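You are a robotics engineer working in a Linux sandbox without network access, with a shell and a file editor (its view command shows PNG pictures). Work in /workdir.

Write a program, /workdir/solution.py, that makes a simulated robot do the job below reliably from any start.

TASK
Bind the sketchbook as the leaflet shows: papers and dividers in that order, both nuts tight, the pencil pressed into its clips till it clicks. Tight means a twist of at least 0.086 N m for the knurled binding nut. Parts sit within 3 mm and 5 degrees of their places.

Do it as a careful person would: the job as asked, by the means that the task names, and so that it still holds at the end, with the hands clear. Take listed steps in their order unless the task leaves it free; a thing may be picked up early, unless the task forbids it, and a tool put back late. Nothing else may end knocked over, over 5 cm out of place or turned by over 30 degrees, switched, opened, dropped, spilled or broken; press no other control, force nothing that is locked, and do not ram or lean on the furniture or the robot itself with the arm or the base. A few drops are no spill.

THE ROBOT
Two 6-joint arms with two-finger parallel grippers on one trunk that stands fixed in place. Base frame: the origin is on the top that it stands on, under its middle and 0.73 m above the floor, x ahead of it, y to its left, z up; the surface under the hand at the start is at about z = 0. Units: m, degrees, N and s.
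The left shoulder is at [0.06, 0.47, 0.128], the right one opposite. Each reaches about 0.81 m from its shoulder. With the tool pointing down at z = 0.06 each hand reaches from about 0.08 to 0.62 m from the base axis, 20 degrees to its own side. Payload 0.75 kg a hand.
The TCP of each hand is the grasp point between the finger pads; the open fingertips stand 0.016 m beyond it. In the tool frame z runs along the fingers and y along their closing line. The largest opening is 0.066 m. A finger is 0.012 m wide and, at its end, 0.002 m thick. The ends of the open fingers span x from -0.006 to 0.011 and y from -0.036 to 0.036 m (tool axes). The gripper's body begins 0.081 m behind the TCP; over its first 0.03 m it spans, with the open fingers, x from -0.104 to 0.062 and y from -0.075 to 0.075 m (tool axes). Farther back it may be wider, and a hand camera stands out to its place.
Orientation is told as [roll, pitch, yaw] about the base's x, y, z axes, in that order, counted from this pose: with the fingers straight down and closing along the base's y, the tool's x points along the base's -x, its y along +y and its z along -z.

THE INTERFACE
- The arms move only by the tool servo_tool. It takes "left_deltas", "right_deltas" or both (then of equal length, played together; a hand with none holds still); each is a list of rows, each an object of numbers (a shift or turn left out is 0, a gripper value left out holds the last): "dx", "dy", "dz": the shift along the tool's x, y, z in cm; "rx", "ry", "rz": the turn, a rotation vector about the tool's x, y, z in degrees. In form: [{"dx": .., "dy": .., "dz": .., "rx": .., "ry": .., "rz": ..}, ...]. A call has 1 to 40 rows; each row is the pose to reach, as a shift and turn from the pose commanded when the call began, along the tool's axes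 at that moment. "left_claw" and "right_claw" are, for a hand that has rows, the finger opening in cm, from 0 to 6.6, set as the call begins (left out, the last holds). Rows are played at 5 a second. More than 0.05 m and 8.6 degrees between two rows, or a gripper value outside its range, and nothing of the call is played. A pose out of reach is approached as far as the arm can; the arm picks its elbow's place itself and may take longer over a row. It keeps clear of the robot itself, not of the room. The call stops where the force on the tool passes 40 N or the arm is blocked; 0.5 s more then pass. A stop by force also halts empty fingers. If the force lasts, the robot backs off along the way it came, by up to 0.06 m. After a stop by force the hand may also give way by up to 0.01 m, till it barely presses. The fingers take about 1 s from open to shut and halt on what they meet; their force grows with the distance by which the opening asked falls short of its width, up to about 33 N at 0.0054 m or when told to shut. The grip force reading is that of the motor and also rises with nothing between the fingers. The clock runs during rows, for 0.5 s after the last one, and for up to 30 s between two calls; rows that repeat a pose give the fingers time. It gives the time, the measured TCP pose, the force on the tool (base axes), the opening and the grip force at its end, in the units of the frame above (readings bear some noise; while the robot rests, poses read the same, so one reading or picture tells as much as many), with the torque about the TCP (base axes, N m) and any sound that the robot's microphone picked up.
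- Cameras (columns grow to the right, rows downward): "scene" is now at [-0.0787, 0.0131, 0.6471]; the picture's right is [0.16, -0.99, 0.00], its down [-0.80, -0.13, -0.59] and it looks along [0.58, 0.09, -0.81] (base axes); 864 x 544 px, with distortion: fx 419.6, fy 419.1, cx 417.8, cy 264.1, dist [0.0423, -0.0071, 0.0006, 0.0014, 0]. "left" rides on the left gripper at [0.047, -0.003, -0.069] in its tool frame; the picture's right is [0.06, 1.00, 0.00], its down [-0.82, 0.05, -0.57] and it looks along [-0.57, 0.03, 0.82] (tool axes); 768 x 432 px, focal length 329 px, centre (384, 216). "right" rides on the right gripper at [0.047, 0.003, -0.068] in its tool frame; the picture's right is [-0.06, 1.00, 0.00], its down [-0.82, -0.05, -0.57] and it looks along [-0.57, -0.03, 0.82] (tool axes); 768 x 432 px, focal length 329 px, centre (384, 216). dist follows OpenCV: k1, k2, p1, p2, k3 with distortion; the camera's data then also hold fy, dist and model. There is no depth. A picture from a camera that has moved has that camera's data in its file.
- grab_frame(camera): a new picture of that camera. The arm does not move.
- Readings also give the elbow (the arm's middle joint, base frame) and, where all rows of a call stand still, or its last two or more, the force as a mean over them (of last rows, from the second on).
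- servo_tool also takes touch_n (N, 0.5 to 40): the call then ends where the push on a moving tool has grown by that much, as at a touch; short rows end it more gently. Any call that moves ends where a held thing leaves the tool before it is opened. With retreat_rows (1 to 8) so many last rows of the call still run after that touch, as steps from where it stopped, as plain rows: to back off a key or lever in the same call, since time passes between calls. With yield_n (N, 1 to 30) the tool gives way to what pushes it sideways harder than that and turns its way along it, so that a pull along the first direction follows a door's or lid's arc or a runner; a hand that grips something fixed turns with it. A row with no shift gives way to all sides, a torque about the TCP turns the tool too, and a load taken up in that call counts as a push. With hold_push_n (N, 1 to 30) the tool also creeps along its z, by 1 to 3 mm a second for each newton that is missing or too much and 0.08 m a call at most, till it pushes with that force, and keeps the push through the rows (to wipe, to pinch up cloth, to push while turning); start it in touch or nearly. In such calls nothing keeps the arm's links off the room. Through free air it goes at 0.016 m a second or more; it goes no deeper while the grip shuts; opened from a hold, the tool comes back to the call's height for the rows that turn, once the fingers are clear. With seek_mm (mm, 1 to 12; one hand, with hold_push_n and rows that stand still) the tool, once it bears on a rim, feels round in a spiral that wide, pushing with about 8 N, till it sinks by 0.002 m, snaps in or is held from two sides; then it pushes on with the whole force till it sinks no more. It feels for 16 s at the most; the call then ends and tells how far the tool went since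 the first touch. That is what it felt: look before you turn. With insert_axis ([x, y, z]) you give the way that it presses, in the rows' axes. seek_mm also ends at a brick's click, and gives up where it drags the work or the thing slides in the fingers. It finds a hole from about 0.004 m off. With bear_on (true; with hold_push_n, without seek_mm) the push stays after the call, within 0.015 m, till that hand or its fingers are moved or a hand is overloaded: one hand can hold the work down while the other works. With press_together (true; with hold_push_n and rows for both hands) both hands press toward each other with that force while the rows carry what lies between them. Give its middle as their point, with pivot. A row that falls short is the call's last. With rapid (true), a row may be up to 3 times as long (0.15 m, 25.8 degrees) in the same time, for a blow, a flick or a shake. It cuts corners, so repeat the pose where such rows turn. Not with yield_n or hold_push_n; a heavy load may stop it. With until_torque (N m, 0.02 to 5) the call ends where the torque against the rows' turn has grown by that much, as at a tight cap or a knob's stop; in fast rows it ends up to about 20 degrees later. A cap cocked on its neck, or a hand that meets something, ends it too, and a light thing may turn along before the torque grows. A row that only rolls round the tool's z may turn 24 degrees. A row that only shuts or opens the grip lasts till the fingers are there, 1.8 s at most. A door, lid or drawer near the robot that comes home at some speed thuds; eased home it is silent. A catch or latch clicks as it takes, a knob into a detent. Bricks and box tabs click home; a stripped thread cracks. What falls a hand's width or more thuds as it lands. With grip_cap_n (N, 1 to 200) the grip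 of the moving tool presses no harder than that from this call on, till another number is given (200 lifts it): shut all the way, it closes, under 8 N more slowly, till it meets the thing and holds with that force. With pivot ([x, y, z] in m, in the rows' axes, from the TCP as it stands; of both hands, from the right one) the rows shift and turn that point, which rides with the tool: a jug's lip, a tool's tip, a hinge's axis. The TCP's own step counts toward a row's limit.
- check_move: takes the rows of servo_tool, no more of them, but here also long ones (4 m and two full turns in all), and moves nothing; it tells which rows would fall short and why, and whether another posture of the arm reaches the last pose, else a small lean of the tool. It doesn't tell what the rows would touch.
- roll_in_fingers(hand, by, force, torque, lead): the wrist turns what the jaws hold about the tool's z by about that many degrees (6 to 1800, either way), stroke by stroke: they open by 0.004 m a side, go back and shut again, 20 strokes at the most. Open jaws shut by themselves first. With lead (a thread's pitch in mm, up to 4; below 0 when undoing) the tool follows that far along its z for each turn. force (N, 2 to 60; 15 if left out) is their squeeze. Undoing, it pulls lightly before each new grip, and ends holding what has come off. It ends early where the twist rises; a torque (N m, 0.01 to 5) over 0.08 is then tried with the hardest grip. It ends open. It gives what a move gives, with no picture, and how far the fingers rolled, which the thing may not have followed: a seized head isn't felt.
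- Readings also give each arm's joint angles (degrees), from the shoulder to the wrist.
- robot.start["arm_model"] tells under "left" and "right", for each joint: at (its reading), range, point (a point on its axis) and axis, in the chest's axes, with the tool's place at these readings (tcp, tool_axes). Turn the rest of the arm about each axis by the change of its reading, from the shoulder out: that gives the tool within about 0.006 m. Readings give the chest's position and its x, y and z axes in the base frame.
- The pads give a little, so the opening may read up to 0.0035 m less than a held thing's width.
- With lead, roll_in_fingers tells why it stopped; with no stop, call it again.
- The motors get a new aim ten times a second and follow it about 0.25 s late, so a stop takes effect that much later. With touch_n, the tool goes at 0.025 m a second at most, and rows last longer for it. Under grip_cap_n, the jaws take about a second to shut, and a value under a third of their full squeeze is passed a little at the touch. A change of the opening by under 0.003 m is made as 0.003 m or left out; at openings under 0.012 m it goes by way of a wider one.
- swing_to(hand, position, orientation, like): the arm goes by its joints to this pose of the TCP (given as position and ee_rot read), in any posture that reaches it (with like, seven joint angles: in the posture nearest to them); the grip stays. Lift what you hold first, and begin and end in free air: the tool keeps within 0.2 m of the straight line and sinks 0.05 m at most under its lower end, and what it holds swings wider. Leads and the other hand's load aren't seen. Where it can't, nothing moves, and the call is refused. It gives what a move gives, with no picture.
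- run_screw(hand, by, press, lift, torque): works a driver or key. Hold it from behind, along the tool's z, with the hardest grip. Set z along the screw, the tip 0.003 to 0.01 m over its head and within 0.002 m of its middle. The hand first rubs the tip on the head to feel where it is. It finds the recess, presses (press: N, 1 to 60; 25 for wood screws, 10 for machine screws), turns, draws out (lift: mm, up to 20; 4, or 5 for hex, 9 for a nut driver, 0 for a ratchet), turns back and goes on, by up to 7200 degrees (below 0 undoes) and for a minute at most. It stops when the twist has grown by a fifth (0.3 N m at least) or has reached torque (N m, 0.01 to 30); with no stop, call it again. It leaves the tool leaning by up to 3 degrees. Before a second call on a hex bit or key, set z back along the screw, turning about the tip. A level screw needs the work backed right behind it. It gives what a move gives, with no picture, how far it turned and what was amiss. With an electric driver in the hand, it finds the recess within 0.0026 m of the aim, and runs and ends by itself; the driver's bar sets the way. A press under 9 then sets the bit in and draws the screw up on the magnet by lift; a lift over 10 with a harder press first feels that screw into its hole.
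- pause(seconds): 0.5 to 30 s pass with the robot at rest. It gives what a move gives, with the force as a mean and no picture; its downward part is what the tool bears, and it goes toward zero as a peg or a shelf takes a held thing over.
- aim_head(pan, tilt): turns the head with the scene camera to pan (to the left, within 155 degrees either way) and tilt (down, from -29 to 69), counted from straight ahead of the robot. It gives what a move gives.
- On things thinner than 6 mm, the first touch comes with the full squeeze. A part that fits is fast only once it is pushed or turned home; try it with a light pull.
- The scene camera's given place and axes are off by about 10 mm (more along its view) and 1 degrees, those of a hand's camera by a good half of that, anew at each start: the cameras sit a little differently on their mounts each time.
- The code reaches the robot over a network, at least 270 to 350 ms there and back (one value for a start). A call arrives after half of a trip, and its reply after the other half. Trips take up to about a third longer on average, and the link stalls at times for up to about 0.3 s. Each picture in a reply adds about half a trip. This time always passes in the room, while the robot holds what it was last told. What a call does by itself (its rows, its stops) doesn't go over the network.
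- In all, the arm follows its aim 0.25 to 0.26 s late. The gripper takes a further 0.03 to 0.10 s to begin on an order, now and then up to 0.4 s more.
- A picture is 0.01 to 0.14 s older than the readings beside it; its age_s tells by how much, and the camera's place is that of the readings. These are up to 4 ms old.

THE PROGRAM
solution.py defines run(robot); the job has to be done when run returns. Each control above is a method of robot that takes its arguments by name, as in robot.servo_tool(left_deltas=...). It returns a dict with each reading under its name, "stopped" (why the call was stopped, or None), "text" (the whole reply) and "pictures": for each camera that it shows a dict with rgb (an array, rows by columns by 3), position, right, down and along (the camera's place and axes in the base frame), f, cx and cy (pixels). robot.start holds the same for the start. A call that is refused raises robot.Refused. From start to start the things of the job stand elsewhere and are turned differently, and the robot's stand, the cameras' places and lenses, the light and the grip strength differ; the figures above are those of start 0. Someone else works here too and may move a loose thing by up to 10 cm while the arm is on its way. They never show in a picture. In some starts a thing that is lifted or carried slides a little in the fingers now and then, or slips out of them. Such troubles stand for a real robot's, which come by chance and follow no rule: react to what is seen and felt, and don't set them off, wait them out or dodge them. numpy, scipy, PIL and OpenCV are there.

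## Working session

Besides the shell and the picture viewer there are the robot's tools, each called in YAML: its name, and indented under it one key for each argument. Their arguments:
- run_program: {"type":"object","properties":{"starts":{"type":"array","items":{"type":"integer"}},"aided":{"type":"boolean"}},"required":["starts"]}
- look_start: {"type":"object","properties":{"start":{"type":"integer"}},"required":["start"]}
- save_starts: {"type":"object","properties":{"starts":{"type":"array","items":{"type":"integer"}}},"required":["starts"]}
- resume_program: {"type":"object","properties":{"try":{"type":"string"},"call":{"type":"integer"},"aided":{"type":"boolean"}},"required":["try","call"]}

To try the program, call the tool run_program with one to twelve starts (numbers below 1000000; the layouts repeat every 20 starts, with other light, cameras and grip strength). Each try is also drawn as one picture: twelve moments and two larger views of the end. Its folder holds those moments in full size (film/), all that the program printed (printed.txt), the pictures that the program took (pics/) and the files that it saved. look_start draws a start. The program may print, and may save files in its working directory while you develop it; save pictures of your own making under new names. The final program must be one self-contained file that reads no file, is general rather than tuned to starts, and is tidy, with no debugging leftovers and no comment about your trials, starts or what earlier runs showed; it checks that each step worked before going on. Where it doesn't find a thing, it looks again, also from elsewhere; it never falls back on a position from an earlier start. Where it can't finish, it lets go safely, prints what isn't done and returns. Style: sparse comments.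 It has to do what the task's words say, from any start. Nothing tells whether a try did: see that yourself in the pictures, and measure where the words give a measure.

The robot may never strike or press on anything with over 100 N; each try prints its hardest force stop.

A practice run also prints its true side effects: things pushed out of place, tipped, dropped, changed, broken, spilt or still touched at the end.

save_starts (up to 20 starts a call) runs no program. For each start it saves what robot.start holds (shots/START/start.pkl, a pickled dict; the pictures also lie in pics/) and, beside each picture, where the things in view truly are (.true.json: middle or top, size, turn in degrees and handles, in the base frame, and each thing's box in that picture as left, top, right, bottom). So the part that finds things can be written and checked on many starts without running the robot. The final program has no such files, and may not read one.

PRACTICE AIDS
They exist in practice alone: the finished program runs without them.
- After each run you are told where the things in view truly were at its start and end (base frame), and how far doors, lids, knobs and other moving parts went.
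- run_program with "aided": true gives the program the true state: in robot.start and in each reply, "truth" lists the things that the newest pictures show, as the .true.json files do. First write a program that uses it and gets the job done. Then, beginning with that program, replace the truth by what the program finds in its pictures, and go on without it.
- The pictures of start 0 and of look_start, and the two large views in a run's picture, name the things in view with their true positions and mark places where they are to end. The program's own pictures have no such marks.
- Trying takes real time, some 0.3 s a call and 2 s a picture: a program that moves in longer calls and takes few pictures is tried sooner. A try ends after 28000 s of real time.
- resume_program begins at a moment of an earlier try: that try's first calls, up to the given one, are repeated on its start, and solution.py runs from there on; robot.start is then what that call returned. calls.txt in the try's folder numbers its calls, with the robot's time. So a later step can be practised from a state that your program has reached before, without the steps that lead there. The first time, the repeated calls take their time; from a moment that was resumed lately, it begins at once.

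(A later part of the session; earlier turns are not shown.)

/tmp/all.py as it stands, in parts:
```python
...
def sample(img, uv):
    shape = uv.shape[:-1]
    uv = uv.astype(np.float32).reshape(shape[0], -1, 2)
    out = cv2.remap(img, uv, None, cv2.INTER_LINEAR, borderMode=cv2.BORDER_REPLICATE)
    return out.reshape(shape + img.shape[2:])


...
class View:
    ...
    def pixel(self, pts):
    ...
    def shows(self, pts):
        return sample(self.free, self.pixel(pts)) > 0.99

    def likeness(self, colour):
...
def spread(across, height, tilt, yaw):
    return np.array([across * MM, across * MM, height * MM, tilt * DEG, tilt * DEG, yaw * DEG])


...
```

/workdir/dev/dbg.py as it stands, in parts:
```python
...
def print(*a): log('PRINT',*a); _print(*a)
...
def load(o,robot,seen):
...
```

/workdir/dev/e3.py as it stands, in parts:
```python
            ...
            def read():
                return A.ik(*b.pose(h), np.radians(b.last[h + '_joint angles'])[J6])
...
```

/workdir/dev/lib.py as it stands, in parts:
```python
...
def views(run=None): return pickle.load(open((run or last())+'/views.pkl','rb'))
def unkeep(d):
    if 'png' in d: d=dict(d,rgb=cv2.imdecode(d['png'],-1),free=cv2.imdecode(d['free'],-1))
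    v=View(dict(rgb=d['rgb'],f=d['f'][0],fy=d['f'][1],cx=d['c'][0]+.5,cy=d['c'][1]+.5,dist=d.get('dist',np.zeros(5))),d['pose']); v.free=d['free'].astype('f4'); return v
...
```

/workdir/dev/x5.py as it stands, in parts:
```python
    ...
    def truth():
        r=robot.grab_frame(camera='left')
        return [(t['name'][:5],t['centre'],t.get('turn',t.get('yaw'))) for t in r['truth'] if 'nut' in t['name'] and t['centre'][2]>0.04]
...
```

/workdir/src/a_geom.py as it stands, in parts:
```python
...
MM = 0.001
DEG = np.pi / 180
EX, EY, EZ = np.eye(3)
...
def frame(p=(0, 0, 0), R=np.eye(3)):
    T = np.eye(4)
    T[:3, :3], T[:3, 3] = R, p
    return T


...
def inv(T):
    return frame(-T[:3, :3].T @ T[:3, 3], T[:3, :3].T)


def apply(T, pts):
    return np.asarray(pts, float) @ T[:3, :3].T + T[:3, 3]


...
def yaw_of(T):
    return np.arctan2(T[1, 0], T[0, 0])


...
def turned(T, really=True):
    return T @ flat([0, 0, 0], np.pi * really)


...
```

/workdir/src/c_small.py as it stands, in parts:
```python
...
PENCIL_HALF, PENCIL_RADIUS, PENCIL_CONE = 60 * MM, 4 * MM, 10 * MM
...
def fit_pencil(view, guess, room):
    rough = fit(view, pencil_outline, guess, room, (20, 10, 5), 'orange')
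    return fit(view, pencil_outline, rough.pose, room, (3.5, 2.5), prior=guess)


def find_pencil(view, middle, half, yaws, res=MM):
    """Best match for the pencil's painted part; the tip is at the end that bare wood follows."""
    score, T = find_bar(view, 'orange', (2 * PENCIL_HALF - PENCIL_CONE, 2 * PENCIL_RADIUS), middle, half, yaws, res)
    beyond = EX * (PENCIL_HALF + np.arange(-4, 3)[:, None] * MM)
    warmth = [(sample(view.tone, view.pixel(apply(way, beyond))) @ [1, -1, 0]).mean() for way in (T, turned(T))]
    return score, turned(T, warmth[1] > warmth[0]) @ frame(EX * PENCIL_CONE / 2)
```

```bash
            blue = sample(cv2.blur(self.scene.likeness('blue'), (3, 3)), self.scene.pixel(places))
            return 1 if leaf.colour != 'blue' or leaf.width < WIDTH else blue if back else 1 - 0.7 * blue
        score, top = find_bar(self.scene, leaf.colour, (LENGTH, leaf.width), np.array([0.3, 0, z + leaf.thick]),
                              (0.24, 0.52), np.arange(-180, 0, 4) * DEG, 2.5 * MM, allowed)
        log('spot', leaf.name, score, top[:3, 3] * 1e3, yaw_of(top) / DEG)  #D
        check(score > 0.25, f'the {leaf.name} is not in sight')
        return shifted(top, -EZ * leaf.thick)

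    def spot_book(self):
        face, seat = self.book.face()
        pose = self.spot(face, seat[2, 3], len(self.book.leaves) == 1)
        about = self.book.pose is not None and abs(wrap(yaw_of(pose) - yaw_of(self.book.pose))) > np.pi / 2
        return turned(pose, about) @ inv(seat)

    def free_place(self, wish, size, vacated=lambda pts: False):
        """The place nearest to wish where the table is bare over this size along x and y."""
        res = 2.5 * MM
        table, _, grid = self.scene.plan(self.scene.likeness('table'), wish, (0.2, 0.25), res)
        bare = cv2.morphologyEx(((table > 0.3) | vacated(grid)).astype(np.uint8), cv2.MORPH_CLOSE, np.ones((4, 4)))
        room = cv2.erode(bare, np.ones((int(size[1] / res), int(size[0] / res))))
        room = cv2.distanceTransform(room, cv2.DIST_L2, 3) * res
        cost = np.linalg.norm((grid - wish) * [1, 1.5, 0], axis=2) + 4 * np.maximum(0, 30 * MM - room) + (room == 0)
        k = np.unravel_index(np.argmin(cost + (grid[..., 0] < wish[0] - 0.06)), cost.shape)
        log('free', grid[k] * 1e3, room[k] * 1e3)  #D
        return grid[k]

    def see_book(self, arm, learn=None):
        """Updates the book's pose from a hand picture; learn is as for Arm.learn, if the arm is to learn from it."""
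        book, view = self.book, arm.look()
        face, seat = book.face()
        score, guess = find_leaf(view, face, book.pose @ seat, 0.05, 12)
        ways = [guess, turned(guess)][:1 + (len(book.leaves) == 1)]
        room = spread(10, 1.5, 0.6, 4) if learn is None else spread(10, 10, 4, 4)
        found = max((book.fit(view, T @ inv(seat), room) for T in ways),
                    key=lambda f: sum(book.find_posts(view, f.pose, 3 * MM)[0]))
        keep('book', view, T=found.pose, n=len(book.leaves))  #D
        log('book', score, found.share, gap(book.pose, found.pose) * U6, arm.errors[:6] / DEG)  #D
        check(score > 0.3 and found.share > 0.4, 'the book is not where it was')
        if learn is not None:
            arm.learn(view, found, 0, learn)
        book.pose = level(found.pose, 0)
        return view

    def visit_book(self, arm):
        """Looks at the book from above, and searches for it if it has been moved."""
        for last in (False, True):
            self.travel(arm, grasp(self.book.pose, arm is self.right, -0.03, -self.book.height - 0.05))
            try:
                return self.see_book(arm)
            except Trouble:
                if last:
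                    raise
            self.survey()
            self.book.pose = self.spot_book()

    def see_posts(self, view, between):
        """Updates the book's pose from its posts, so that it is most exact at the top of these."""
        book = self.book
        scores, guess = book.find_posts(view, book.pose)
        found = book.fit_posts(view, guess, spread(10, 0.7, 0.4, 4))
        log('  posts', scores, found.share, gap(book.pose, found.pose) * U6)  #D
        keep('posts', view, T=found.pose, n=len(book.leaves))  #D
        check(max(scores[k] for k in between) > 0.25, 'the posts are not where they were')
        top, pose = POSTS[between].mean(0) + EZ * POST_TOP, level(found.pose, 0)
        book.pose = shifted(pose, apply(found.pose, top) - apply(pose, top))

    def wake(self):
        for arm in self.arms:
            arm.swing(arm.solve(hand_down([0.3, 0.5 * arm.sign, 0.22], 0)))
            for yaw in (40, -40, 0):
                if arm.find_fingers():
                    break
                arm.move(hand_down([0.3, 0.3 * arm.sign, 0.22], yaw * DEG))

    def place_book(self):
        """Moves the book to where both arms can work on it, with the spine away from the robot."""
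        book = self.book
        self.survey()
        book.pose = seen = self.spot_book()
        arm = self.nearer(seen[:3, 3])

        def best_flip(*poses):
            def cost(flip):
                qs = [arm.solve(raised(grasp(T, flip, 0, 0), CRUISE)) for T in poses]
                return np.inf if any(q is None for q in qs) else sum(abs(q[5]) for q in qs) + np.ptp([q[5] for q in qs])
            return min((0, 1), key=cost)
        place = self.free_place(BENCH[:3, 3], (WIDTH, LENGTH + 16 * MM), lambda pts: book.covers(pts, 8 * MM))
        self.travel(arm, grasp(seen, best_flip(seen), -0.02, -0.075))
        self.see_book(arm, False)
        flip = best_flip(book.pose, frame(place, BENCH[:3, :3]))
        for along, height in ((-0.02, 0.06), (0, 0.015)):
            self.cross(arm, grasp(book.pose, flip, along, -height), 0 if height < 0.05 else 0.07)
            self.see_book(arm, True)
        place = frame(place + np.clip(book.pose[:3, 3] - seen[:3, 3], -0.03, 0.03), BENCH[:3, :3])
        start, end = (grasp(T, flip, 0, 0) for T in (book.pose, place))
        arm.land(shifted(start, -EZ * 0.5 * MM))
        arm.seize(WIDTH, 20, 'back cover')
        arm.move(shifted(start, EZ * 0.04), shifted(end, EZ * 0.04), shifted(end, EZ * 6 * MM), pace=0.02)
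        arm.move(shifted(end, -EZ * MM), pace=0.005)
        arm.release(OPEN)
        book.pose = place
        arm.move(raised(end, CRUISE))

    def calibrate(self, arm):
        for k, (along, yaw, height) in enumerate([(-0.05, 0, 0.1), (-0.02, 35, 0.065), (-0.02, -35, 0.065), (0, 0, 0.065)]):
            goal = self.book.pose @ flat([0, 0, 0], yaw * DEG) @ grasp(np.eye(4), arm is self.right, along, -height)
            if arm.solve(goal) is not None:
                self.travel(arm, goal, 0.07)
                self.see_book(arm, k > 0)

    def set_up(self):
        """Places the book and brings both arms and the scene camera to agree on where it is."""
        self.place_book()
        self.calibrate(self.right)
        seen = self.book.pose
        self.calibrate(self.left)
        change = gap(seen, self.book.pose)
        log('arms differ', change * U6)  #D
        check(norm(change[:3]) < 0.04 and abs(change[5]) < 7 * DEG, 'the book was moved')
        self.right.base = self.book.pose @ inv(seen) @ self.right.base
        self.survey()
        shift = self.book.pose[:3, 3] - self.spot_book()[:3, 3]
        log('scene shift', shift * 1e3)  #D
        check(norm(shift) < 0.06, 'the book was moved')
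        self.scene_shift = self.scene_shift + shift
        self.scene.pose = shifted(self.scene.pose, shift)
        self.leaflet += shift[0]
E
cat > src/f_leaves.py <<'E'


class Stacking:
    """Takes one leaf and threads it onto the posts."""

    def __init__(self, bench, leaf):
        self.bench, self.book, self.leaf = bench, bench.book, leaf
        self.arm, self.held = None, None

    def __call__(self, again):
        bench, leaf = self.bench, self.leaf
        if again:
            if self.held is not None and self.lies_right():
                return
            bench.survey()
        leaf.pose, self.held = bench.spot(leaf, RISER), None
        self.arm = bench.nearer(leaf.pose[:3, 3])
        self.pick()
        self.thread()
        check(self.lies_right(), f'the {leaf.name} does not lie flat on the stack')

    def see(self, view, floors):
        """Updates the pose of the leaf, which lies at about one of these heights."""
        leaf = self.leaf
        score, guess = max((find_leaf(view, leaf, level(leaf.pose, z), 0.045, 9) for z in floors), key=lambda match: match[0])
        found = fit_leaf(view, leaf, guess, spread(10, 8, 5, 4))
        flat_one = fit_leaf(view, leaf, level(found.pose, min(floors, key=lambda z: abs(z - found.pose[2, 3]))), spread(10, 1.5, 1, 4))
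        lies_level = flat_one.hits > 0.85 * found.hits and tilt_of(found.pose) < 4 * DEG
        pose = level(flat_one.pose, min(floors, key=lambda z: abs(z - flat_one.pose[2, 3]))) if lies_level else found.pose
        sides = [stands_out(view, apply(T, leaf.holes + EZ * leaf.thick), HOLE_RADIUS) for T in (pose, turned(pose))]
        log(leaf.name, score, found.share, flat_one.share, lies_level, sides, gap(leaf.pose, found.pose) * U6, pose[2, 3] * 1e3)  #D
        keep('pick', view, T=pose, leaf=leaf.name)  #D
        check(score > 0.35 and max(found.share, flat_one.share) > 0.4, f'the {leaf.name} is not where it was')
        leaf.pose = turned(pose, leaf.width == WIDTH and sides[1] > 1.5 * sides[0] + 0.05)

    def pick(self):
        arm, leaf, flip = self.arm, self.leaf, self.arm is self.bench.right
        if leaf.width < WIDTH and yaw_of(leaf.pose) > -90 * DEG:
            leaf.pose = turned(leaf.pose)
        floors, heights = (RISER, 0, BOARD), [0.06, 0.018]
        for _ in range(4):
            height, before = heights[0], leaf.pose
            goal = shifted(grasp(leaf.pose, flip, -0.022, 2 * MM), EZ * height)
            self.bench.travel(arm, goal, CRUISE * (height > 0.03))
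            self.see(arm.look(), floors)
            change = gap(before, leaf.pose)
            if abs(change[5]) > 20 * DEG or (height < 0.03 and norm(change[:3]) > 12 * MM):
                heights = [0.06, 0.018]
            elif len(heights) == 1:
                break
            else:
                heights = heights[1:]
        else:
            raise Trouble(f'the {leaf.name} does not lie still')
        goal = grasp(leaf.pose, flip, -0.022, 2 * MM if leaf.pose[2, 3] > BOARD + 3 * MM else 0.5 * MM)
        arm.grip(min(OPEN, leaf.width + 14 * MM))
        arm.land(goal, short=0.5 * MM)
        log('at', arm.miss(goal) * U6)  #D
        self.held = inv(arm.tool) @ leaf.pose
        arm.seize(leaf.width, leaf.squeeze, leaf.name)

    def see_held(self):
        arm, leaf, view = self.arm, self.leaf, self.arm.look()
        found = fit_leaf(view, leaf, arm.tool @ self.held, spread(3, 3, 3, 3))
        log('  held', found.share, gap(self.held, inv(arm.tool) @ found.pose) * U6)  #D
        keep('held', view, T=found.pose, leaf=leaf.name)  #D
        check(abs(arm.opening - leaf.width) < 4 * MM and found.share > 0.35, f'the {leaf.name} is not in the fingers')
        view.hide(apply(found.pose, leaf.corners()))
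        self.held = inv(arm.tool) @ found.pose
        return view

    def over(self, z, aside=0.0):
        """The tool's pose that has the leaf's underside this far over the tops of the posts."""
        return self.book.pose @ frame([0, POSTS[0, 1] - self.leaf.holes[0, 1] - aside, POST_TOP + z]) @ inv(self.held)

    def holes(self):
        return apply(inv(self.book.pose) @ self.arm.tool @ self.held, self.leaf.holes) - POSTS - EZ * POST_TOP

    def thread(self):
        arm, leaf, book = self.arm, self.leaf, self.book
        aside = 31 * MM if leaf.width == WIDTH else 19 * MM
        self.bench.travel(arm, self.over(12 * MM, aside), 0.07)
        for _ in range(7):
            arm.move(self.over(8 * MM, aside), pace=0.01)
            self.bench.see_posts(self.see_held(), [0, 1])
            middle = apply(self.held, leaf.holes.mean(0))
            arm.move(self.over(7 * MM), pace=0.01)
            arm.line_up(self.over(-0.5 * MM), middle)
            log('  lined', self.holes().ravel() * 1e3)  #D
            for _ in range(2):
                arm.sink(apply(self.over(-4 * MM), middle)[2], middle)
                if not -2.5 * MM < self.holes()[:, 2].mean() < -0.7 * MM:
                    break
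            self.see_held()
            log('  seen', self.holes().ravel() * 1e3)  #D
            if self.holes()[:, 2].max() < -1.8 * MM:
                break
            arm.move(shifted(arm.tool, EZ * 12 * MM), pace=0.01)
        else:
            raise Trouble(f'the {leaf.name} does not go onto the posts')
        tips = -apply(inv(self.held), EZ * TIP)[2]
        arm.move(self.over(book.height + max(tips, 0) + 1.5 * MM - POST_TOP), pace=0.004)
        log('  lowered', self.holes().ravel() * 1e3)  #D
        arm.release(leaf.width + 10 * MM)
        arm.move(raised(shifted(arm.tool, EZ * 0.03), 0.07), pace=0.015)
        arm.grip(OPEN)
        book.pose = level(book.pose, 0)

    def lies_right(self):
        """Looks whether the leaf lies on the stack with both posts through it; if so it becomes part of the book."""
        arm, leaf, book = self.arm, self.leaf, self.book
        self.bench.travel(arm, grasp(book.pose, arm is self.bench.right, -0.03, -max(0.07, book.height + 0.05)))
        view = arm.look()
        scores, pose = book.find_posts(view, book.pose)
        seat = pose @ book.seat(leaf)
        found = fit_leaf(view, leaf, seat, spread(3, 1.5, 3, 3))
        miss = apply(found.pose, leaf.holes) - apply(seat, leaf.holes)
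        colour = sample(view.likeness(leaf.colour), view.pixel(apply(seat, leaf.holes + EZ * leaf.thick) * [[0.85], [0.85]]
                                                               + apply(seat, leaf.holes[::-1] + EZ * leaf.thick) * 0.15))
        log('  lies', scores, found.share, colour, miss.ravel() * 1e3, gap(book.pose, pose) * U6)  #D
        keep('lies', view, T=found.pose, leaf=leaf.name)  #D
        right = found.share > 0.45 and colour.max() > 0.3 and np.abs(miss[:, :2]).max() < 3.5 * MM and miss[:, 2].max() < 4 * MM
        if right:
            book.leaves.append(leaf)
        return right
E
cat > src/g_nuts.py <<'E'


TURNING_PLACE = np.array([0.12, 0.2, 0])
TIPS = np.array([[10, 0, 17], [-4, 0, 16]]) * MM
NUT_OPENING = 32 * MM
# Where a hand looks for nuts: the side, y and a row of x.
LANES = [(0, 0.2, (0.14, 0.25, 0.36, 0.45)), (0, 0.03, (0.14, 0.25, 0.36)), (0, 0.37, (0.25, 0.36, 0.45)),
         (1, -0.2, (0.14, 0.25, 0.36, 0.45))]


class NutFitting:
    """Finds a nut, stands it upright if need be, and slides it over the plain end of a post."""

    def __init__(self, bench, post):
        self.bench, self.book, self.post = bench, bench.book, post
        self.arm, self.held = None, None

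    def __call__(self, again):
        if again and self.held is not None and self.sits():
            return
        self.held = None
        nut, views = self.search()
        for _ in range(6):
            yaw, lean = self.choose_grip(nut, views)
            self.take(nut, yaw, lean)
            if lean == 0 and tilt_of(nut) < 10 * DEG:
                self.slide_on()
                return check(self.sits(), 'the nut does not sit on its post')
            nut, views = self.inspect(self.turn(lean, wrap(self.tilt_in(nut, yaw))))
            check(nut is not None, 'the nut rolled away')
        raise Trouble('the nut does not stand upright')

    def search(self):
        bench, book = self.bench, self.book
        posts, refuted = apply(book.pose, POSTS), []

        def allowed(p):
            return 0.04 < p[0] < bench.leaflet + 0.03 and abs(p[1]) < 0.55
        for side, y, xs in LANES:
            arm, sightings = bench.arms[side], []
            self.arm = arm
            for x in xs:
                bench.travel(arm, hand_down([x, y, 0.18], 0))
                view = arm.look()
                for post in posts:
                    view.hide(post + box(24 * MM, 24 * MM, 36 * MM, 58 * MM))
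                sightings += find_nuts(view, allowed)
                keep('scan', view)  #D
            log('sightings', *[fmt(s) + fmt(T[:3, 3] * 1e3) for s, T in sorted(sightings, key=lambda m: -m[0])[:8]])  #D
            fresh = 0
            for score, pose in sorted(sightings, key=lambda match: -match[0]):
                if score > 0.18 and fresh < 5 and all(norm((pose[:3, 3] - p)[:2]) > 15 * MM for p in refuted):
                    nut, views = self.inspect(pose[:3, 3])
                    if nut is not None:
                        return nut, views
                    fresh, refuted = fresh + 1, refuted + [pose[:3, 3]]
        raise Trouble('no nut is in sight')

    def inspect(self, near):
        """Looks closely from several sides; gives the pose of the nut near this point, or None, and the pictures."""
        bench, arm, views, score, nut = self.bench, self.arm, [], 0, None
        floors = (0, BOARD) + (self.book.height - 4 * MM,) * bool(self.book.covers(near, 10 * MM))
        for yaw in np.array([-90, 0, -180, 90]) * arm.sign * DEG:
            goal = hand_down([*near[:2], CRUISE], yaw)
            if bench.fits(arm, goal, max(bench.leaflet - 10 * MM, near[0] + 10 * MM)):
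                bench.travel(arm, goal)
                views.append(arm.look())
                score, nut = match_nut(views, near, 22 * MM if len(views) == 1 else 14 * MM, floors=floors)
                log('  inspect', score, nut[:3, 3] * 1e3, tilt_of(nut) / DEG, np.arctan2(nut[1, 2], nut[0, 2]) / DEG)  #D
                keep('inspect', views[-1], T=nut, shape='nut_edges')  #D
                near = nut[:3, 3]
                if score < 0.15 or (len(views) > 1 and not 0.22 < score < 0.45):
                    break
        on_post = nut is not None and np.linalg.norm((apply(self.book.pose, POSTS) - near)[:, :2], axis=1).min() < 12 * MM
        return nut if score > 0.33 and not on_post else None, views

    @staticmethod
    def tilt_in(nut, yaw):
        """The nut's tilt, signed as the lean of a hand at this yaw."""
        axis = rot(-EZ * yaw) @ nut[:3, 2]
        return np.arctan2(axis[0] + 1e-6, axis[2])

    @staticmethod
    def grip_pose(nut, yaw, lean):
        tool = backed(hand_down(nut[:3, 3], yaw, lean), TIP - 6 * MM)
        short = lowest(nut, NUT_EDGES[:, :3]) + 0.5 * MM - lowest(tool, TIPS)
        return backed(tool, np.clip(short / np.cos(lean), 0, 2.5 * MM))

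    def choose_grip(self, nut, views):
        """The yaw and lean at which the fingers have room and that leave the least to turn."""
        bench, arm, tilt = self.bench, self.arm, tilt_of(nut)
        across = 10 * DEG < tilt < 170 * DEG
        yaws = np.arctan2(nut[1, 2], nut[0, 2]) + np.array([0, np.pi]) if across else np.arange(-180, 180, 15) * DEG
        grips = [(yaw, lean * DEG) for yaw in yaws for lean in (0, -12, 12, -25, 25)]
        if tilt > 170 * DEG and norm((nut[:3, 3] - self.turning_place())[:2]) < 25 * MM:
            grips.append((self.turning_yaw(1), 35 * DEG))
        fingers = np.array([[x + 2 * MM + x * up * 45, side * (NUT_OPENING / 2 + y + 0.3 * up * (y > 0)), TIP - up]
                            for x in (-7 * MM, 0, 7 * MM) for y in (-2 * MM, 5 * MM) for side in (1, -1)
                            for up in np.arange(0, 30, 4) * MM])

        def cost(grip):
            tool = self.grip_pose(nut, *grip)
            leaflet = max(bench.leaflet - 10 * MM, nut[0, 3] + 10 * MM)
            if not all(bench.fits(arm, backed(tool, d), leaflet) for d in (0, 0.03)):
                return np.inf
            left_over = abs(self.tilt_in(nut, grip[0]) - grip[1])
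            if tilt > 170 * DEG:
                left_over = -DEG * 90 if grip[1] > 30 * DEG else abs(grip[1])
            return 10 * blocked(views, apply(tool, fingers)).mean() + 2 * left_over + 0.05 * abs(arm.solve(tool)[5])
        costs = [cost(grip) for grip in grips]
        log('  grip', np.array(grips[np.argmin(costs)]) / DEG, min(costs), blocked(views, apply(self.grip_pose(nut, *grips[np.argmin(costs)]), fingers)).mean())  #D
        check(min(costs) < np.inf, 'the nut is out of reach')
        return grips[np.argmin(costs)]

    def take(self, nut, yaw, lean):
        arm = self.arm
        self.bench.travel(arm, backed(self.grip_pose(nut, yaw, lean), 0.028))
        view = arm.look()
        shifts = np.mgrid[-20:21, -20:21, 0:1].T[0] * 0.4 * MM
        scores = nut_scores(view, nut, shifts)
        guess = shifted(nut, shifts[np.unravel_index(np.argmax(scores), scores.shape)])
        found = fit(view, nut_edges, guess, spread(2, 0.5, 0.3, 5), (4, 2.5, 2))
        log('  take', scores.max(), found.share, gap(nut, found.pose) * U6)  #D
        keep('take', view, T=found.pose, shape='nut_edges')  #D
        check(scores.max() > 0.2, 'the nut is not where it was')
        nut = shifted(nut, (found.pose[:3, 3] - nut[:3, 3]) * [1, 1, 0])
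        goal = self.grip_pose(nut, yaw, lean)
        arm.grip(NUT_OPENING)
        arm.move(backed(goal, 12 * MM), pace=0.01)
        arm.land(goal, tolerance=0.5 * MM, short=0.5 * MM, above=3 * MM if lean else 6 * MM)
        log('  at', arm.miss(goal) * U6)  #D
        self.held = inv(arm.tool) @ nut
        self.held[1, 3] = 0
        arm.seize(2 * NUT_RADIUS, 200, 'nut')
        arm.move(backed(arm.tool, 0.035), pace=0.012)

    def turning_place(self):
        return TURNING_PLACE * [1, self.arm.sign, 1]

    def turning_yaw(self, lean):
        """The yaw at which a hand with this lean has its body over the bare strip of table in front of the robot."""
        return self.arm.sign * 65 * DEG + np.pi * (lean > 0)

    def turn(self, lean, tilt):
        """Sets the nut down with the hand leaning the other way, so that it ends nearer to upright; gives the place."""
        arm, place = self.arm, self.turning_place()
        after = np.clip(lean - tilt, -40 * DEG, 35 * DEG)
        if abs(wrap(tilt + after - lean)) > 110 * DEG:
            after = lean
        tool = hand_down([0, 0, 0], self.turning_yaw(after), after)
        low = min(lowest(tool @ self.held, NUT_EDGES[:, :3]), lowest(tool, TIPS))
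        goal = shifted(tool, place - (tool @ self.held)[:3, 3] * [1, 1, 0] + EZ * (0.5 * MM - low))
        self.bench.travel(arm, shifted(goal, EZ * 0.02))
        arm.land(goal, tolerance=3 * MM)
        log('  turned', lean / DEG, after / DEG, tilt / DEG, arm.miss(goal) * U6)  #D
        keep('turn', arm.look(), T=arm.tool @ self.held, shape='nut_edges')  #D
        arm.release(NUT_OPENING - 4 * MM)
        keep('turn', arm.look())  #D
        arm.grip(OPEN)
        arm.move(backed(arm.tool, 0.04), pace=0.012)
        self.held = None
        return place + EZ * NUT_FOOT

    def see_held(self):
        arm, view = self.arm, self.arm.look()
        guesses = [arm.tool @ nudged(self.held, np.r_[0, 0, 0, EY * lean * DEG]) for lean in (0, -20, 20)]
        found = fit_nut(view, guesses, spread(2, 0.7, 8, 0.01))
        log('  nut held', found.share, (inv(arm.tool) @ found.pose)[:3, 3] * 1e3, tilt_of(found.pose) / DEG)  #D
        keep('nut held', view, T=found.pose, shape='lambda e: NUT_FACE')  #D
        check(abs(arm.opening - 2 * NUT_RADIUS) < 3 * MM and found.share > 0.4, 'the nut is not in the fingers')
        view.hide(apply(found.pose, NUT_EDGES[:, :3]))
        self.held = inv(arm.tool) @ found.pose
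        return view

    def over(self, z, aside=0.0):
        """The tool's pose that has the nut upright, with its foot this far over the top of the post."""
        book, arm = self.book, self.arm
        hand = hand_down([0, 0, 0], yaw_of(book.pose) + np.pi * (arm.sign < 0))
        axis = (hand @ self.held)[:3, 2]
        if axis[2] < np.cos(6 * DEG):
            hand = frame([0, 0, 0], rot(np.cross(axis, EZ))) @ hand
        foot = apply(book.pose, POSTS[self.post] + [aside * arm.sign, 0, POST_TOP + z])
        return shifted(hand, foot - apply(hand @ self.held, -EZ * NUT_FOOT))

    def miss(self):
        return apply(inv(self.book.pose) @ self.arm.tool @ self.held, -EZ * NUT_FOOT) - POSTS[self.post] - EZ * POST_TOP

    def slide_on(self):
        arm, book = self.arm, self.book
        self.bench.travel(arm, self.over(10 * MM, 10 * MM), 0.09)
        for attempt in range(9):
            arm.move(self.over(8 * MM, 10 * MM), pace=0.01)
            self.bench.see_posts(self.see_held(), [self.post])
            foot = apply(self.held, -EZ * NUT_FOOT)
            dither = rot(EZ * 2.4 * attempt) @ EX * 0.6 * MM * (attempt > 1)
            arm.move(self.over(6 * MM), pace=0.01)
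            arm.line_up(shifted(self.over(0), dither), foot, 0.3 * MM, (2.5 * MM, 8 * MM))
            log('  lined', self.miss() * 1e3)  #D
            arm.sink(apply(self.over(-4 * MM), foot)[2], foot)
            log('  sunk', self.miss() * 1e3)  #D
            if self.miss()[2] > -3 * MM:
                arm.roll(arm.q[5] - 30 * DEG, arm.q[5] + 30 * DEG, arm.q[5], pace=10 * DEG, push=5)
            self.see_held()
            log('  down', self.miss() * 1e3)  #D
            if self.miss()[2] < -2.3 * MM and norm(self.miss()[:2]) < 3 * MM:
                break
            arm.move(shifted(arm.tool, EZ * 10 * MM), pace=0.01)
        else:
            raise Trouble('the nut does not go onto its post')
        arm.release(NUT_OPENING)
        arm.move(raised(arm.tool, 0.09), pace=0.015)
        arm.grip(OPEN)
        book.pose = level(book.pose, 0)

    def sits(self):
        """Looks whether the nut is on its post; if so the book notes it."""
        arm, book = self.arm, self.book
        at = apply(book.pose, POSTS[self.post] + EZ * (POST_TOP + 3 * MM))
        self.bench.travel(arm, hand_down(at + EZ * 0.037, yaw_of(book.pose) + np.pi * (arm.sign < 0)))
        found = see_nut_on(arm, at, 2)
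        sits = found.share > 0.6 and norm(found.pose[:3, 3] - at) < 6 * MM
        if sits:
            book.bare.remove(self.post)
        return sits


def see_nut_on(arm, near, doubt):
    """Fits the face of an upright nut near this point, whose height is known to within doubt millimetres."""
    view = arm.look()
    shifts = np.mgrid[-20:21, -20:21, 0:1].T[0] * 0.45 * MM
    scores = nut_scores(view, frame(near), shifts)
    best = near + shifts[np.unravel_index(np.argmax(scores), scores.shape)]
    guesses = [frame(p + EZ * z * doubt * MM) for p in (best, near) for z in (0, -1, 1)]
    found = fit_nut(view, guesses, spread(3, doubt, 0.5, 0.01))
    log('  nut on', scores.max(), found.share, found.pose[:3, 3] * 1e3)  #D
    keep('nut on', view, T=found.pose, shape='lambda e: NUT_FACE')  #D
    return found


PITCH = 0.8 * MM
# The twist that the wrist has to reach, a margin above the 0.086 N m that counts as tight.
TIGHT = 0.11


class Tightening:
    """Runs a nut down in strokes of one wrist while the other hand keeps the book from turning along."""

    def __init__(self, bench, post):
        self.bench, self.book, self.post = bench, bench.book, post
        self.arm, self.holder = bench.arms[post], bench.arms[1 - post]
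        self.nut, self.ends = None, None

    def __call__(self, again):
        arm, holder = self.arm, self.holder
        self.hold_book()
        seated = self.book.height + NUT_FOOT
        self.approach(apply(self.book.pose, POSTS[self.post] + EZ * (seated + 2 * MM)))
        for _ in range(4):
            sweep = abs(self.ends[0] - self.ends[1]) / (2 * np.pi)
            strokes = int(np.clip(self.nut[2] - seated + MM, 0, 5.4 * MM) / PITCH / sweep) + 2
            arm.land(self.grip_pose(5 * MM), tolerance=MM)
            for k in range(strokes):
                self.stroke(4.5 * MM, 12 * DEG, look=k % 3 == 2)
            mark(self.bench, 'run%d' % self.post)  #D
            for _ in range(2):
                self.stroke(2 * MM, 3 * DEG, look=True)
            if self.is_tight() and self.nut[2] < seated + 1.5 * MM:
                break
            self.approach(self.nut)
        else:
            raise Trouble('the nut does not come tight')
        arm.move(shifted(arm.tool, EY * arm.sign * 0.1))
        holder.grip(OPEN)
        holder.move(shifted(holder.tool, EZ * 0.07), pace=0.015)

    def hold_book(self):
        """Takes the far end of the book, leaning away from the other hand."""
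        holder = self.holder
        self.bench.visit_book(holder)
        end = turned(self.book.pose, holder.sign > 0)
        goal = backed(end @ hand_down([66 * MM, 0, 22 * MM], 0, 30 * DEG), TIP)
        holder.move(raised(holder.tool, 0.1), shifted(goal, EZ * 0.07))
        holder.move(shifted(goal, EZ * 0.03), goal, pace=0.012)
        holder.grip(0, 8)
        log('  holder', holder.miss(goal) * U6, holder.opening * 1e3)  #D
        check(abs(holder.opening - WIDTH) < 4 * MM, 'the fingers missed the book')

    def approach(self, near):
        """Comes over the nut with the gripper's long side turned away from the other hand, and looks at it."""
        arm = self.arm
        q = arm.solve(hand_down([*near[:2], 0.095], yaw_of(self.book.pose) + np.pi * (arm.sign < 0)))
        check(q is not None, 'the nut is out of reach')
        ends = [min(q[5] + 280 * DEG, arm.limits[5, 1] - 4 * DEG), q[5] + 80 * DEG]
        self.ends = ends if arm.axes[5] @ arm.home[:3, 2] < 0 else ends[::-1]
        q[5] = np.mean(ends)
        above = arm.fk(q + arm.errors[:6])
        arm.grip(NUT_OPENING + 2 * MM)
        if norm(arm.miss(above)[:2]) > 0.03:
            arm.move(shifted(above, EY * arm.sign * 0.08))
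        arm.move(above)
        found = see_nut_on(arm, near, 2)
        check(found.share > 0.5, 'the nut is not on its post')
        self.nut = found.pose[:3, 3]

    def grip_pose(self, clear):
        return frame([*self.nut[:2], self.book.height + clear + TIP], self.arm.tool[:3, :3])

    def stroke(self, clear, pace, look):
        arm = self.arm
        arm.roll(self.ends[0])
        if look:
            found = see_nut_on(arm, self.nut, 0.8)
            self.nut = found.pose[:3, 3] if found.share > 0.7 else self.nut
        goal = self.grip_pose(clear)
        if norm(arm.miss(goal)[:3]) > 1.5 * MM:
            arm.move(goal, pace=0.005)
        arm.grip(0)
        check(abs(arm.opening - 2 * NUT_RADIUS) < 3 * MM, 'the fingers missed the nut')
        twist = arm.roll(self.ends[1], pace=pace)
        log('    twist', twist, arm.opening * 1e3, arm.miss(goal)[:3] * 1e3, arm.reply.get('sound'))  #D
        arm.grip(NUT_OPENING + 2 * MM)

    def is_tight(self):
        """Tries the twist, then lifts the hand off."""
        arm = self.arm
        arm.roll(np.mean(self.ends) + 0.3 * (self.ends[0] - self.ends[1]))
        arm.move(self.grip_pose(5 * MM), pace=0.005)
        arm.take(arm.robot.roll_in_fingers(hand=arm.side, by=40, force=60, torque=TIGHT, lead=PITCH / MM))
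        verdict = arm.reply['stopped'] or ''
        log('  tried', verdict, arm.reply.get('fingers rolled'), arm.opening * 1e3, arm.miss(self.grip_pose(5 * MM)) * U6)  #D
        arm.aim, arm.adrift = arm.bearing(0), True
        arm.move(raised(arm.tool, 0.11), pace=0.015)
        arm.resync()
        return 'torque asked' in verdict
E
cat > src/h_pencil.py <<'E'


class Clipping:
    """Lays the pencil on its clips, tip toward the tabs, and presses it in."""

    def __init__(self, bench):
        self.bench, self.book = bench, bench.book
        self.arm, self.held = bench.left, None

    def __call__(self, again):
        self.bench.visit_book(self.arm)
        if not (again and self.held is not None and self.see_on_clips() is not None):
            self.pick()
            self.lay()
        mark(self.bench, 'laid')  #D
        self.press()

    def pick(self):
        bench = self.bench
        bench.survey()
        score, pencil = find_pencil(bench.scene, np.array([0.3, 0, 0.025]), (0.24, 0.52), np.arange(-90, 90, 2) * DEG, 2 * MM)
        log('pencil', score, pencil[:3, 3] * 1e3, yaw_of(pencil) / DEG)  #D
        check(score > 0.2, 'the pencil is not in sight')
        arm = self.arm = bench.nearer(pencil[:3, 3])
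        for height in (0.1, 0.07):
            ways = [hand_down([*pencil[:2, 3], height], yaw_of(pencil) + np.pi * k) @ frame(EX * 0.015) for k in (0, 1)]
            ways = [T for T in ways if arm.solve(T) is not None]
            check(ways, 'the pencil is out of reach')
            bench.travel(arm, min(ways, key=lambda T: abs(arm.solve(T)[5])))
            view = arm.look()
            yaws = yaw_of(pencil) + np.arange(-8, 8.5) * DEG
            score, guess = max((find_pencil(view, np.r_[pencil[:2, 3], z], (0.04, 0.04), yaws)
                                for z in (4 * MM, 22 * MM, 29 * MM, 42 * MM)), key=lambda match: match[0])
            found = fit_pencil(view, guess, spread(5, 5, 2, 3))
            pencil = found.pose
            log('  pencil', score, found.share, guess[2, 3] * 1e3, pencil[:3, 3] * 1e3, yaw_of(pencil) / DEG, tilt_of(pencil) / DEG)  #D
            keep('pencil', view, T=pencil, shape='pencil_outline')  #D
            check(score > 0.35 and found.share > 0.4, 'the pencil is not where it was')
        goal = hand_down(pencil[:3, 3] + EZ * (TIP - PENCIL_RADIUS), yaw_of(turned(pencil, arm.sign < 0)))
        arm.grip(24 * MM)
        bench.cross(arm, shifted(goal, EZ * 0.02), 0.07)
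        arm.land(goal, short=0.5 * MM)
        log('  at', arm.miss(goal) * U6)  #D
        self.held = inv(arm.tool) @ level(pencil, pencil[2, 3])
        self.held[1, 3] = 0
        arm.seize(2 * PENCIL_RADIUS, 200, 'pencil')

    def over(self, z):
        return self.book.pose @ frame(CLIPPED + EZ * z) @ inv(self.held)

    def lay(self):
        arm = self.arm
        self.bench.travel(arm, self.over(22 * MM), 0.09)
        view = arm.look()
        found = fit_pencil(view, arm.tool @ self.held, spread(2, 1.5, 3, 2))
        log('  held', found.share, gap(self.held, inv(arm.tool) @ found.pose) * U6)  #D
        keep('pencil held', view, T=found.pose, shape='pencil_outline')  #D
        check(arm.opening > 4 * MM and found.share > 0.4, 'the pencil is not in the fingers')
        self.held = inv(arm.tool) @ level(found.pose, found.pose[2, 3])
        view.hide(apply(found.pose, PENCIL_BOX))
        self.bench.see_book(arm, view=view)
        goal = self.over(5 * MM)
        arm.land(goal, self.held[:3, 3], 0.5 * MM, 0.5 * MM, 8 * MM)
        log('  laid', arm.miss(goal) * U6, arm.reply['text'][-200:])  #D
        keep('laid', arm.look(), T=arm.tool @ self.held, shape='pencil_outline')  #D
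        mark(self.bench, 'down')  #D
        arm.release(20 * MM)
        arm.move(raised(arm.tool, 0.08), pace=0.012)
        arm.grip(OPEN)

    def see_on_clips(self):
        """The pencil's pose in the book's frame if it lies along its clips, tip the right way; else None."""
        view = self.bench.visit_book(self.arm)
        wish = self.book.pose @ frame(CLIPPED + EZ * 3 * MM)
        score, guess = find_pencil(view, wish[:3, 3], (0.015, 0.015), yaw_of(wish) + np.arange(-4, 4.5) * DEG)
        found = fit_pencil(view, guess, spread(3, 4, 3, 2))
        pose = inv(self.book.pose) @ found.pose
        log('  on clips', score, found.share, pose[:3, 3] * 1e3, rotvec(pose[:3, :3]) / DEG)  #D
        keep('on clips', view, T=found.pose, shape='pencil_outline')  #D
        right = score > 0.3 and abs(yaw_of(pose)) < 4 * DEG and np.all(np.abs(pose[:3, 3] - CLIPPED) < [8 * MM, 3 * MM, 12 * MM])
        return pose if right else None

    def press(self):
        arm = self.arm
        pose = self.see_on_clips()
        check(pose is not None, 'the pencil does not lie on its clips')
        top = apply(self.book.pose, [0, pose[1, 3], pose[2, 3] + PENCIL_RADIUS])
        tips = np.array([3.5 * MM, 0, TIP])
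        hand = hand_down([0, 0, 0], yaw_of(self.book.pose) + 90 * DEG)
        goal = shifted(hand, top - apply(hand, tips))
        arm.grip(0, 5)
        arm.move(shifted(goal, EZ * 0.02))
        arm.land(goal, tips, 0.5 * MM)
        for push in (6, 12, 18, 24, 30):
            arm.press(push)
            log('  press', push, arm.miss(goal, tips) * U6, arm.reply[arm.side + '_force'], arm.reply['text'][-150:], list(arm.reply))  #D
        keep('pressed', arm.look())  #D
        arm.move(shifted(arm.tool, EZ * 0.03), pace=0.01)
        arm.grip(OPEN)
        self.see_on_clips()
E
cat > src/z_main.py <<'E'


def steps(bench):
    leaves = [Leaf('white block', 'white', 8 * MM, 20), Leaf('red divider', 'red', 2 * MM, 8, tab=True),
              Leaf('brown block', 'brown', 8 * MM, 20), Leaf('yellow divider', 'yellow', 2 * MM, 8, tab=True),
              Leaf('black block', 'black', 8 * MM, 20), Leaf('front cover', 'blue', 4 * MM, 20),
              Leaf('spine strip', 'walnut', 4 * MM, 20, 16 * MM)]
    sides = list(enumerate(('left', 'right')))
    return ([('laying out the back cover', lambda again: bench.set_up())]
            + [(f'stacking the {leaf.name}', Stacking(bench, leaf)) for leaf in leaves]
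            + [(f'fitting the {side} nut', NutFitting(bench, post)) for post, side in sides]
            + [(f'tightening the {side} nut', Tightening(bench, post)) for post, side in sides]
            + [('clipping the pencil in', Clipping(bench))])


def work(bench, todo):
    """Does the steps in order, each in up to five attempts; gives those that are left undone."""
    for k, (name, step) in enumerate(todo):
        for attempt in range(5):
            try:
                step(attempt > 0)
                mark(bench, name)  #D
                break
            except (Trouble, bench.robot.Refused) as trouble:
                print(f'{name}: {trouble}')
                bench.let_go()
        else:
            return todo[k:]
    return []


def run(robot):
    bench = Bench(robot)
    bench.wake()
    undone = work(bench, steps(bench))
    for arm in bench.arms:
        with suppress(Trouble, robot.Refused):
            bench.park(arm)
    print('not done: ' + ', '.join(name for name, _ in undone) if undone else 'the sketchbook is bound')
E
python - <<'E'
def sub(f,a,b):
    s=open(f).read(); assert s.count(a)==1,(f,a,s.count(a)); open(f,'w').write(s.replace(a,b))
sub('src/d_arm.py','''short=MM):
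        """Comes straight down to goal from just above it."""
        self.move(shifted(goal, EZ * 6 * MM), pace=0.01)
        self.line_up(goal, point, tolerance, tries=8)''','''short=MM, above=6 * MM):
        """Comes straight down to goal from just above it."""
        self.move(shifted(goal, EZ * above), pace=0.01)
        self.line_up(goal, point, tolerance, (above / 2, above + 4 * MM), 8)''')
sub('src/d_arm.py','''    def roll(self, *angles''','''    def press(self, push):
        self.play(list(np.linspace(self.aim, self.bearing(push), 5)[1:]))

    def roll(self, *angles''')
sub('src/e_job.py','def see_book(self, arm, learn=None):','def see_book(self, arm, learn=None, view=None):')
sub('src/e_job.py','book, view = self.book, arm.look()\n        face','book, view = self.book, view or arm.look()\n        face')
s=open('dev/dbg.py').read().replace('Job','Bench').replace("n in('start','Refused')","n in('start','Refused')")
s=s.replace("if isinstance(o,View): return None","if isinstance(o,View): return {'@view':dict(png=cv2.imencode('.png',o.rgb.astype(np.uint8))[1].tobytes(),pose=o.pose,f=o.focal,c=o.centre,dist=o.dist)}")
s=s.replace("    if isinstance(o,dict) and '@ref' in o","    if isinstance(o,dict) and '@view' in o:\n        d=o['@view']; return View(dict(rgb=cv2.imdecode(np.frombuffer(d['png'],np.uint8),-1),f=d['f'][0],fy=d['f'][1],cx=d['c'][0]+.5,cy=d['c'][1]+.5,dist=d['dist']),d['pose'])\n    if isinstance(o,dict) and '@ref' in o")
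s=s.replace("job=CLOCK[0]=load(m['state'],robot,{}); resumed(job)","job=CLOCK[0]=load(m['state'],robot,{})\n            for a in job.arms: a.take(robot.start)\n            resumed(job)")
open('dev/dbg.py','w').write(s)
sub('dev/show.py',"j=Job(r); L={l.name:l for l in j.leaves}","j=Bench(r); j.leaves=[s.leaf for _,s in steps(j)[1:8]]; L={l.name:l for l in j.leaves}")
E
cat > dev/x6.py <<'E'
def steps(bench,_s=steps):
    s=_s(bench); return s[:1]+s[8:10]
def work(bench,todo):
    for k,(name,step) in enumerate(todo):
        for attempt in range(3):
            try: step(attempt>0); mark(bench,name); break
            except (Trouble,bench.robot.Refused) as t: print(f'{name}: {t}'); bench.let_go()
        else: return todo[k:]
    return []
E
cat > dev/t18.py <<'E'
exec(open('dev/lib.py').read())
ims=[]
for s in (1,5,7,8,10,14,18,19):
    S=views('runs/013_start%d'%s); TR,D=pickle.load(open('runs/013_start%d/truth.pkl'%s,'rb'))
    t=time.time(); sc,T=find_pencil(unkeep(S[0]),np.array([0.3,0,0.025]),(0.24,0.52),np.arange(-90,90,2)*DEG,2*MM); print(s,'scene %.2f'%sc,T[:3,3]*1e3,yaw_of(T)/DEG,TR['orange pocket pencil']['centre'],'%.1fs'%(time.time()-t))
    for d in S:
        if d['tag']=='pencil':
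            v=unkeep(d); p=d['p']
            ms=[find_pencil(v,np.r_[p[:2],z],(0.04,0.04),np.arange(-10,10.5)*DEG) for z in (4*MM,22*MM,29*MM,42*MM)]
            sc,g=max(ms,key=lambda m:m[0]); f=fit_pencil(v,g,spread(5,5,2,3))
            print('   ',np.array([m[0] for m in ms]),'%.2f'%f.share,(f.pose[:3,3]-p)*1e3,rotvec(f.pose[:3,:3])/DEG)
            if len(ims)<9: ims+=[crop(v,[(pencil_outline,f.pose)],apply(f.pose,EX*x),3,(400,400)) for x in (-0.05,0,0.05)][::2]
mont(ims,5,sc=0.75)
E
python dev/t18.py; sh dev/build.sh dev/x6.py; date
```

```text
1 scene 0.87 [401.   248.17  25.  ] 178.0 [0.395, 0.232, 0.029] 0.9s
    [0.56 0.63 0.66 0.63] 0.94 [0.54 3.98 0.77] [ 0.14  4.02 -2.61]
    [0.6  0.62 0.66 0.62] 0.86 [0.45 3.7  2.3 ] [ 0.11  4.12 -2.58]
5 scene 0.86 [444.97 256.52  25.  ] 6.0 [0.418, 0.253, 0.029] 1.0s
    [0.65 0.69 0.71 0.7 ] 0.99 [-19.81   3.88   1.88] [  -0.61   -0.02 -174.24]
    [0.62 0.67 0.68 0.67] 1.00 [-21.7    3.68   3.65] [  -0.1     0.07 -174.29]
7 scene 0.90 [409.  98.  25.] 0.0 [0.405, 0.08, 0.029] 0.9s
    [0.61 0.66 0.66 0.68] 0.97 [-17.82   1.67   3.37] [ -0.24  -0.   179.26]
    [0.6  0.64 0.66 0.67] 0.97 [-20.55   1.45   4.76] [ -1.56  -0.02 179.23]
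8 scene 0.86 [395.  80.  25.] 0.0 [0.394, 0.081, 0.029] 0.9s
    [0.56 0.62 0.64 0.6 ] 1.00 [ 1.08  3.96 -1.49] [ 0.02  3.81 -0.04]
    [0.59 0.6  0.62 0.59] 0.93 [0.8  4.13 0.86] [ 0.01  4.26 -0.04]
10 scene 0.83 [357.01 226.35  25.  ] 176.0 [0.355, 0.222, 0.029] 0.9s
    [0.48 0.53 0.55 0.57] 0.97 [-11.27   5.2    3.15] [-0.03 -0.28 -4.09]
    [0.52 0.54 0.57 0.55] 0.94 [-3.93  4.82  0.39] [ 0.08  4.58 -3.41]
14 scene 0.83 [415. 274.  25.] 0.0 [0.412, 0.262, 0.029] 1.0s
    [0.47 0.48 0.5  0.51] 0.99 [-7.81  1.98  3.6 ] [-0.01 -0.86 -0.48]
    [0.53 0.55 0.55 0.56] 0.95 [-10.54   1.82   5.01] [ 0.02 -1.42 -0.59]
18 scene 0.84 [350.99 221.65  25.  ] -4.0 [0.366, 0.225, 0.029] 0.9s
    [0.65 0.7  0.71 0.71] 0.98 [-14.25   2.4    0.58] [  0.71  -0.08 176.57]
    [0.64 0.68 0.7  0.68] 0.86 [ 0.46  1.37 -0.23] [ 0.11  4.26 -3.26]
19 scene 0.81 [384.99 158.35  25.  ] 4.0 [0.371, 0.163, 0.029] 1.0s
    [0.49 0.54 0.56 0.55] 0.98 [-0.97  4.55 -2.99] [-0.14  4.62  1.39]
    [0.56 0.59 0.62 0.58] 0.96 [-1.28  4.2  -1.28] [-0.09  4.31  1.32]
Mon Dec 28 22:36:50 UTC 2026
```

View /workdir/v/a.png

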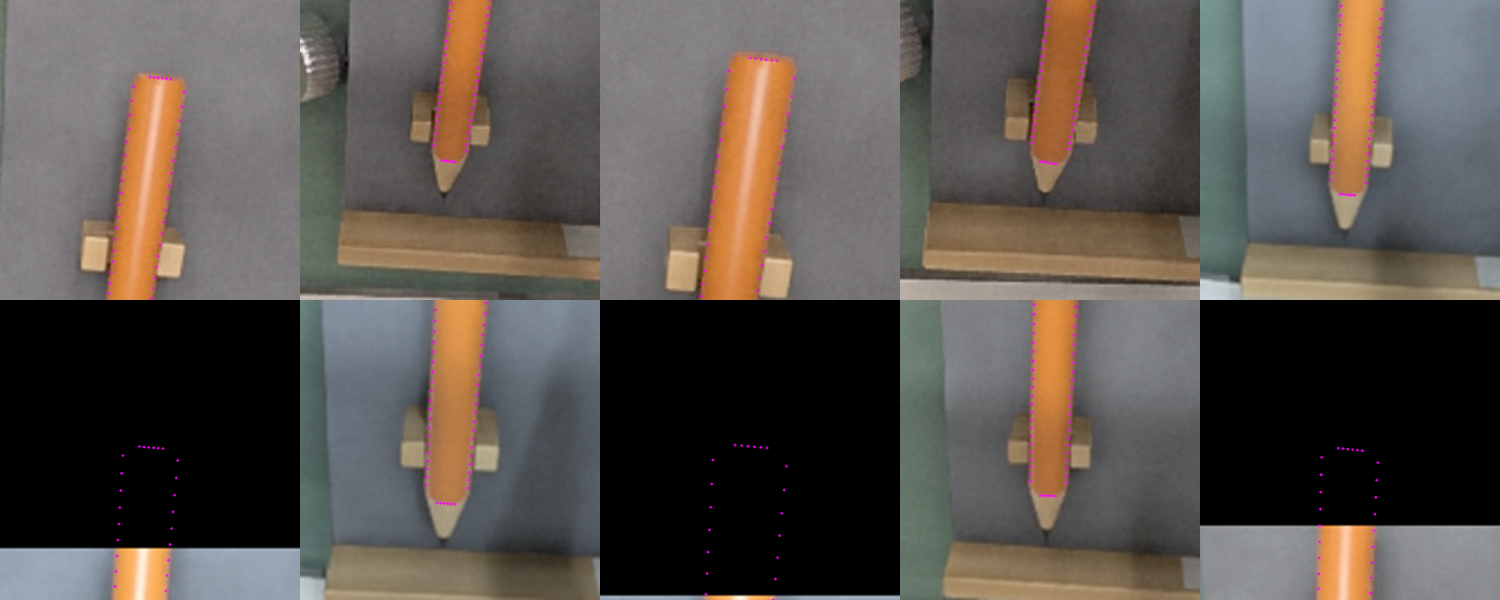

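```bash
cd /workdir; cat > dev/t19.py <<'E'
exec(open('dev/lib.py').read())
for s in (1,8,10,14,19):
    S=views('runs/013_start%d'%s); TR,D=pickle.load(open('runs/013_start%d/truth.pkl'%s,'rb'))
    for d in S:
        if d['tag']=='pencil':
            v=unkeep(d); p=d['p']
            sc,g=find_pencil(v,np.r_[p[:2],0.029],(0.04,0.04),np.arange(-10,10.5)*DEG)
            if abs(yaw_of(g))>1: g=turned(g)@frame(EX*PENCIL_CONE)
            f=fit_pencil(v,g,spread(5,0.01,0.01,3)); T=f.pose
            xs=np.arange(-75,75,0.25)*MM; 
            # along the line of the far silhouette crest
            P=apply(T,xs[:,None]*EX); o=sample(v.likeness('orange'),v.pixel(P))*v.shows(P); t=sample(v.tone,v.pixel(P))
            on=xs[o>0.5]*1e3; k=np.searchsorted(xs,on.max()*MM+3.5*MM)
            print(s,on.min(),on.max(),on.max()-on.min(),v.shows(P).all(),'wood',t[k],'paint',t[k-40],'eye',apply(inv(T),v.eye)*1e3)
E
python dev/t19.py
```

```text
1 -60.25 51.25000000000001 111.5 False wood [ 0.19 -0.34 -0.13] paint [ 0.58 -0.76 -0.4 ] eye [-72.36 -16.25 136.93]
1 -60.75 70.5 131.25 False wood [ 0.2  -0.34 -0.52] paint [ 0.02  0.01 -1.2 ] eye [-72.92 -14.46 106.86]
8 -60.25 49.75 110.0 False wood [ 0.2  -0.33 -0.11] paint [ 0.6  -0.75 -0.44] eye [-71.75  -5.66 139.99]
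8 -60.5 66.25 126.75 False wood [ 0.19 -0.34 -0.59] paint [ 0.16 -0.22 -0.41] eye [-71.33  -4.64 110.15]
10 -35.75000000000001 49.0 84.75 False wood [ 0.17 -0.33 -0.06] paint [ 0.56 -0.73 -0.34] eye [-65.75 -15.88 139.67]
10 -40.0 50.25 90.25 False wood [ 0.16 -0.33 -0.05] paint [ 0.55 -0.7  -0.34] eye [-66.68 -15.12 108.18]
14 -31.25 53.75 85.0 False wood [ 0.16 -0.33 -0.18] paint [ 0.57 -0.76 -0.56] eye [-61.02   1.38 131.64]
14 -60.0 51.75000000000001 111.75 False wood [ 0.16 -0.3  -0.15] paint [ 0.56 -0.64 -0.49] eye [-66.49   0.04 101.91]
19 -40.0 47.75 87.75 False wood [ 0.17 -0.32 -0.01] paint [ 0.58 -0.74 -0.3 ] eye [-71.87  -3.79 145.34]
19 -42.5 49.0 91.5 False wood [ 0.17 -0.31 -0.05] paint [ 0.56 -0.73 -0.29] eye [-70.78  -4.15 115.36]
```

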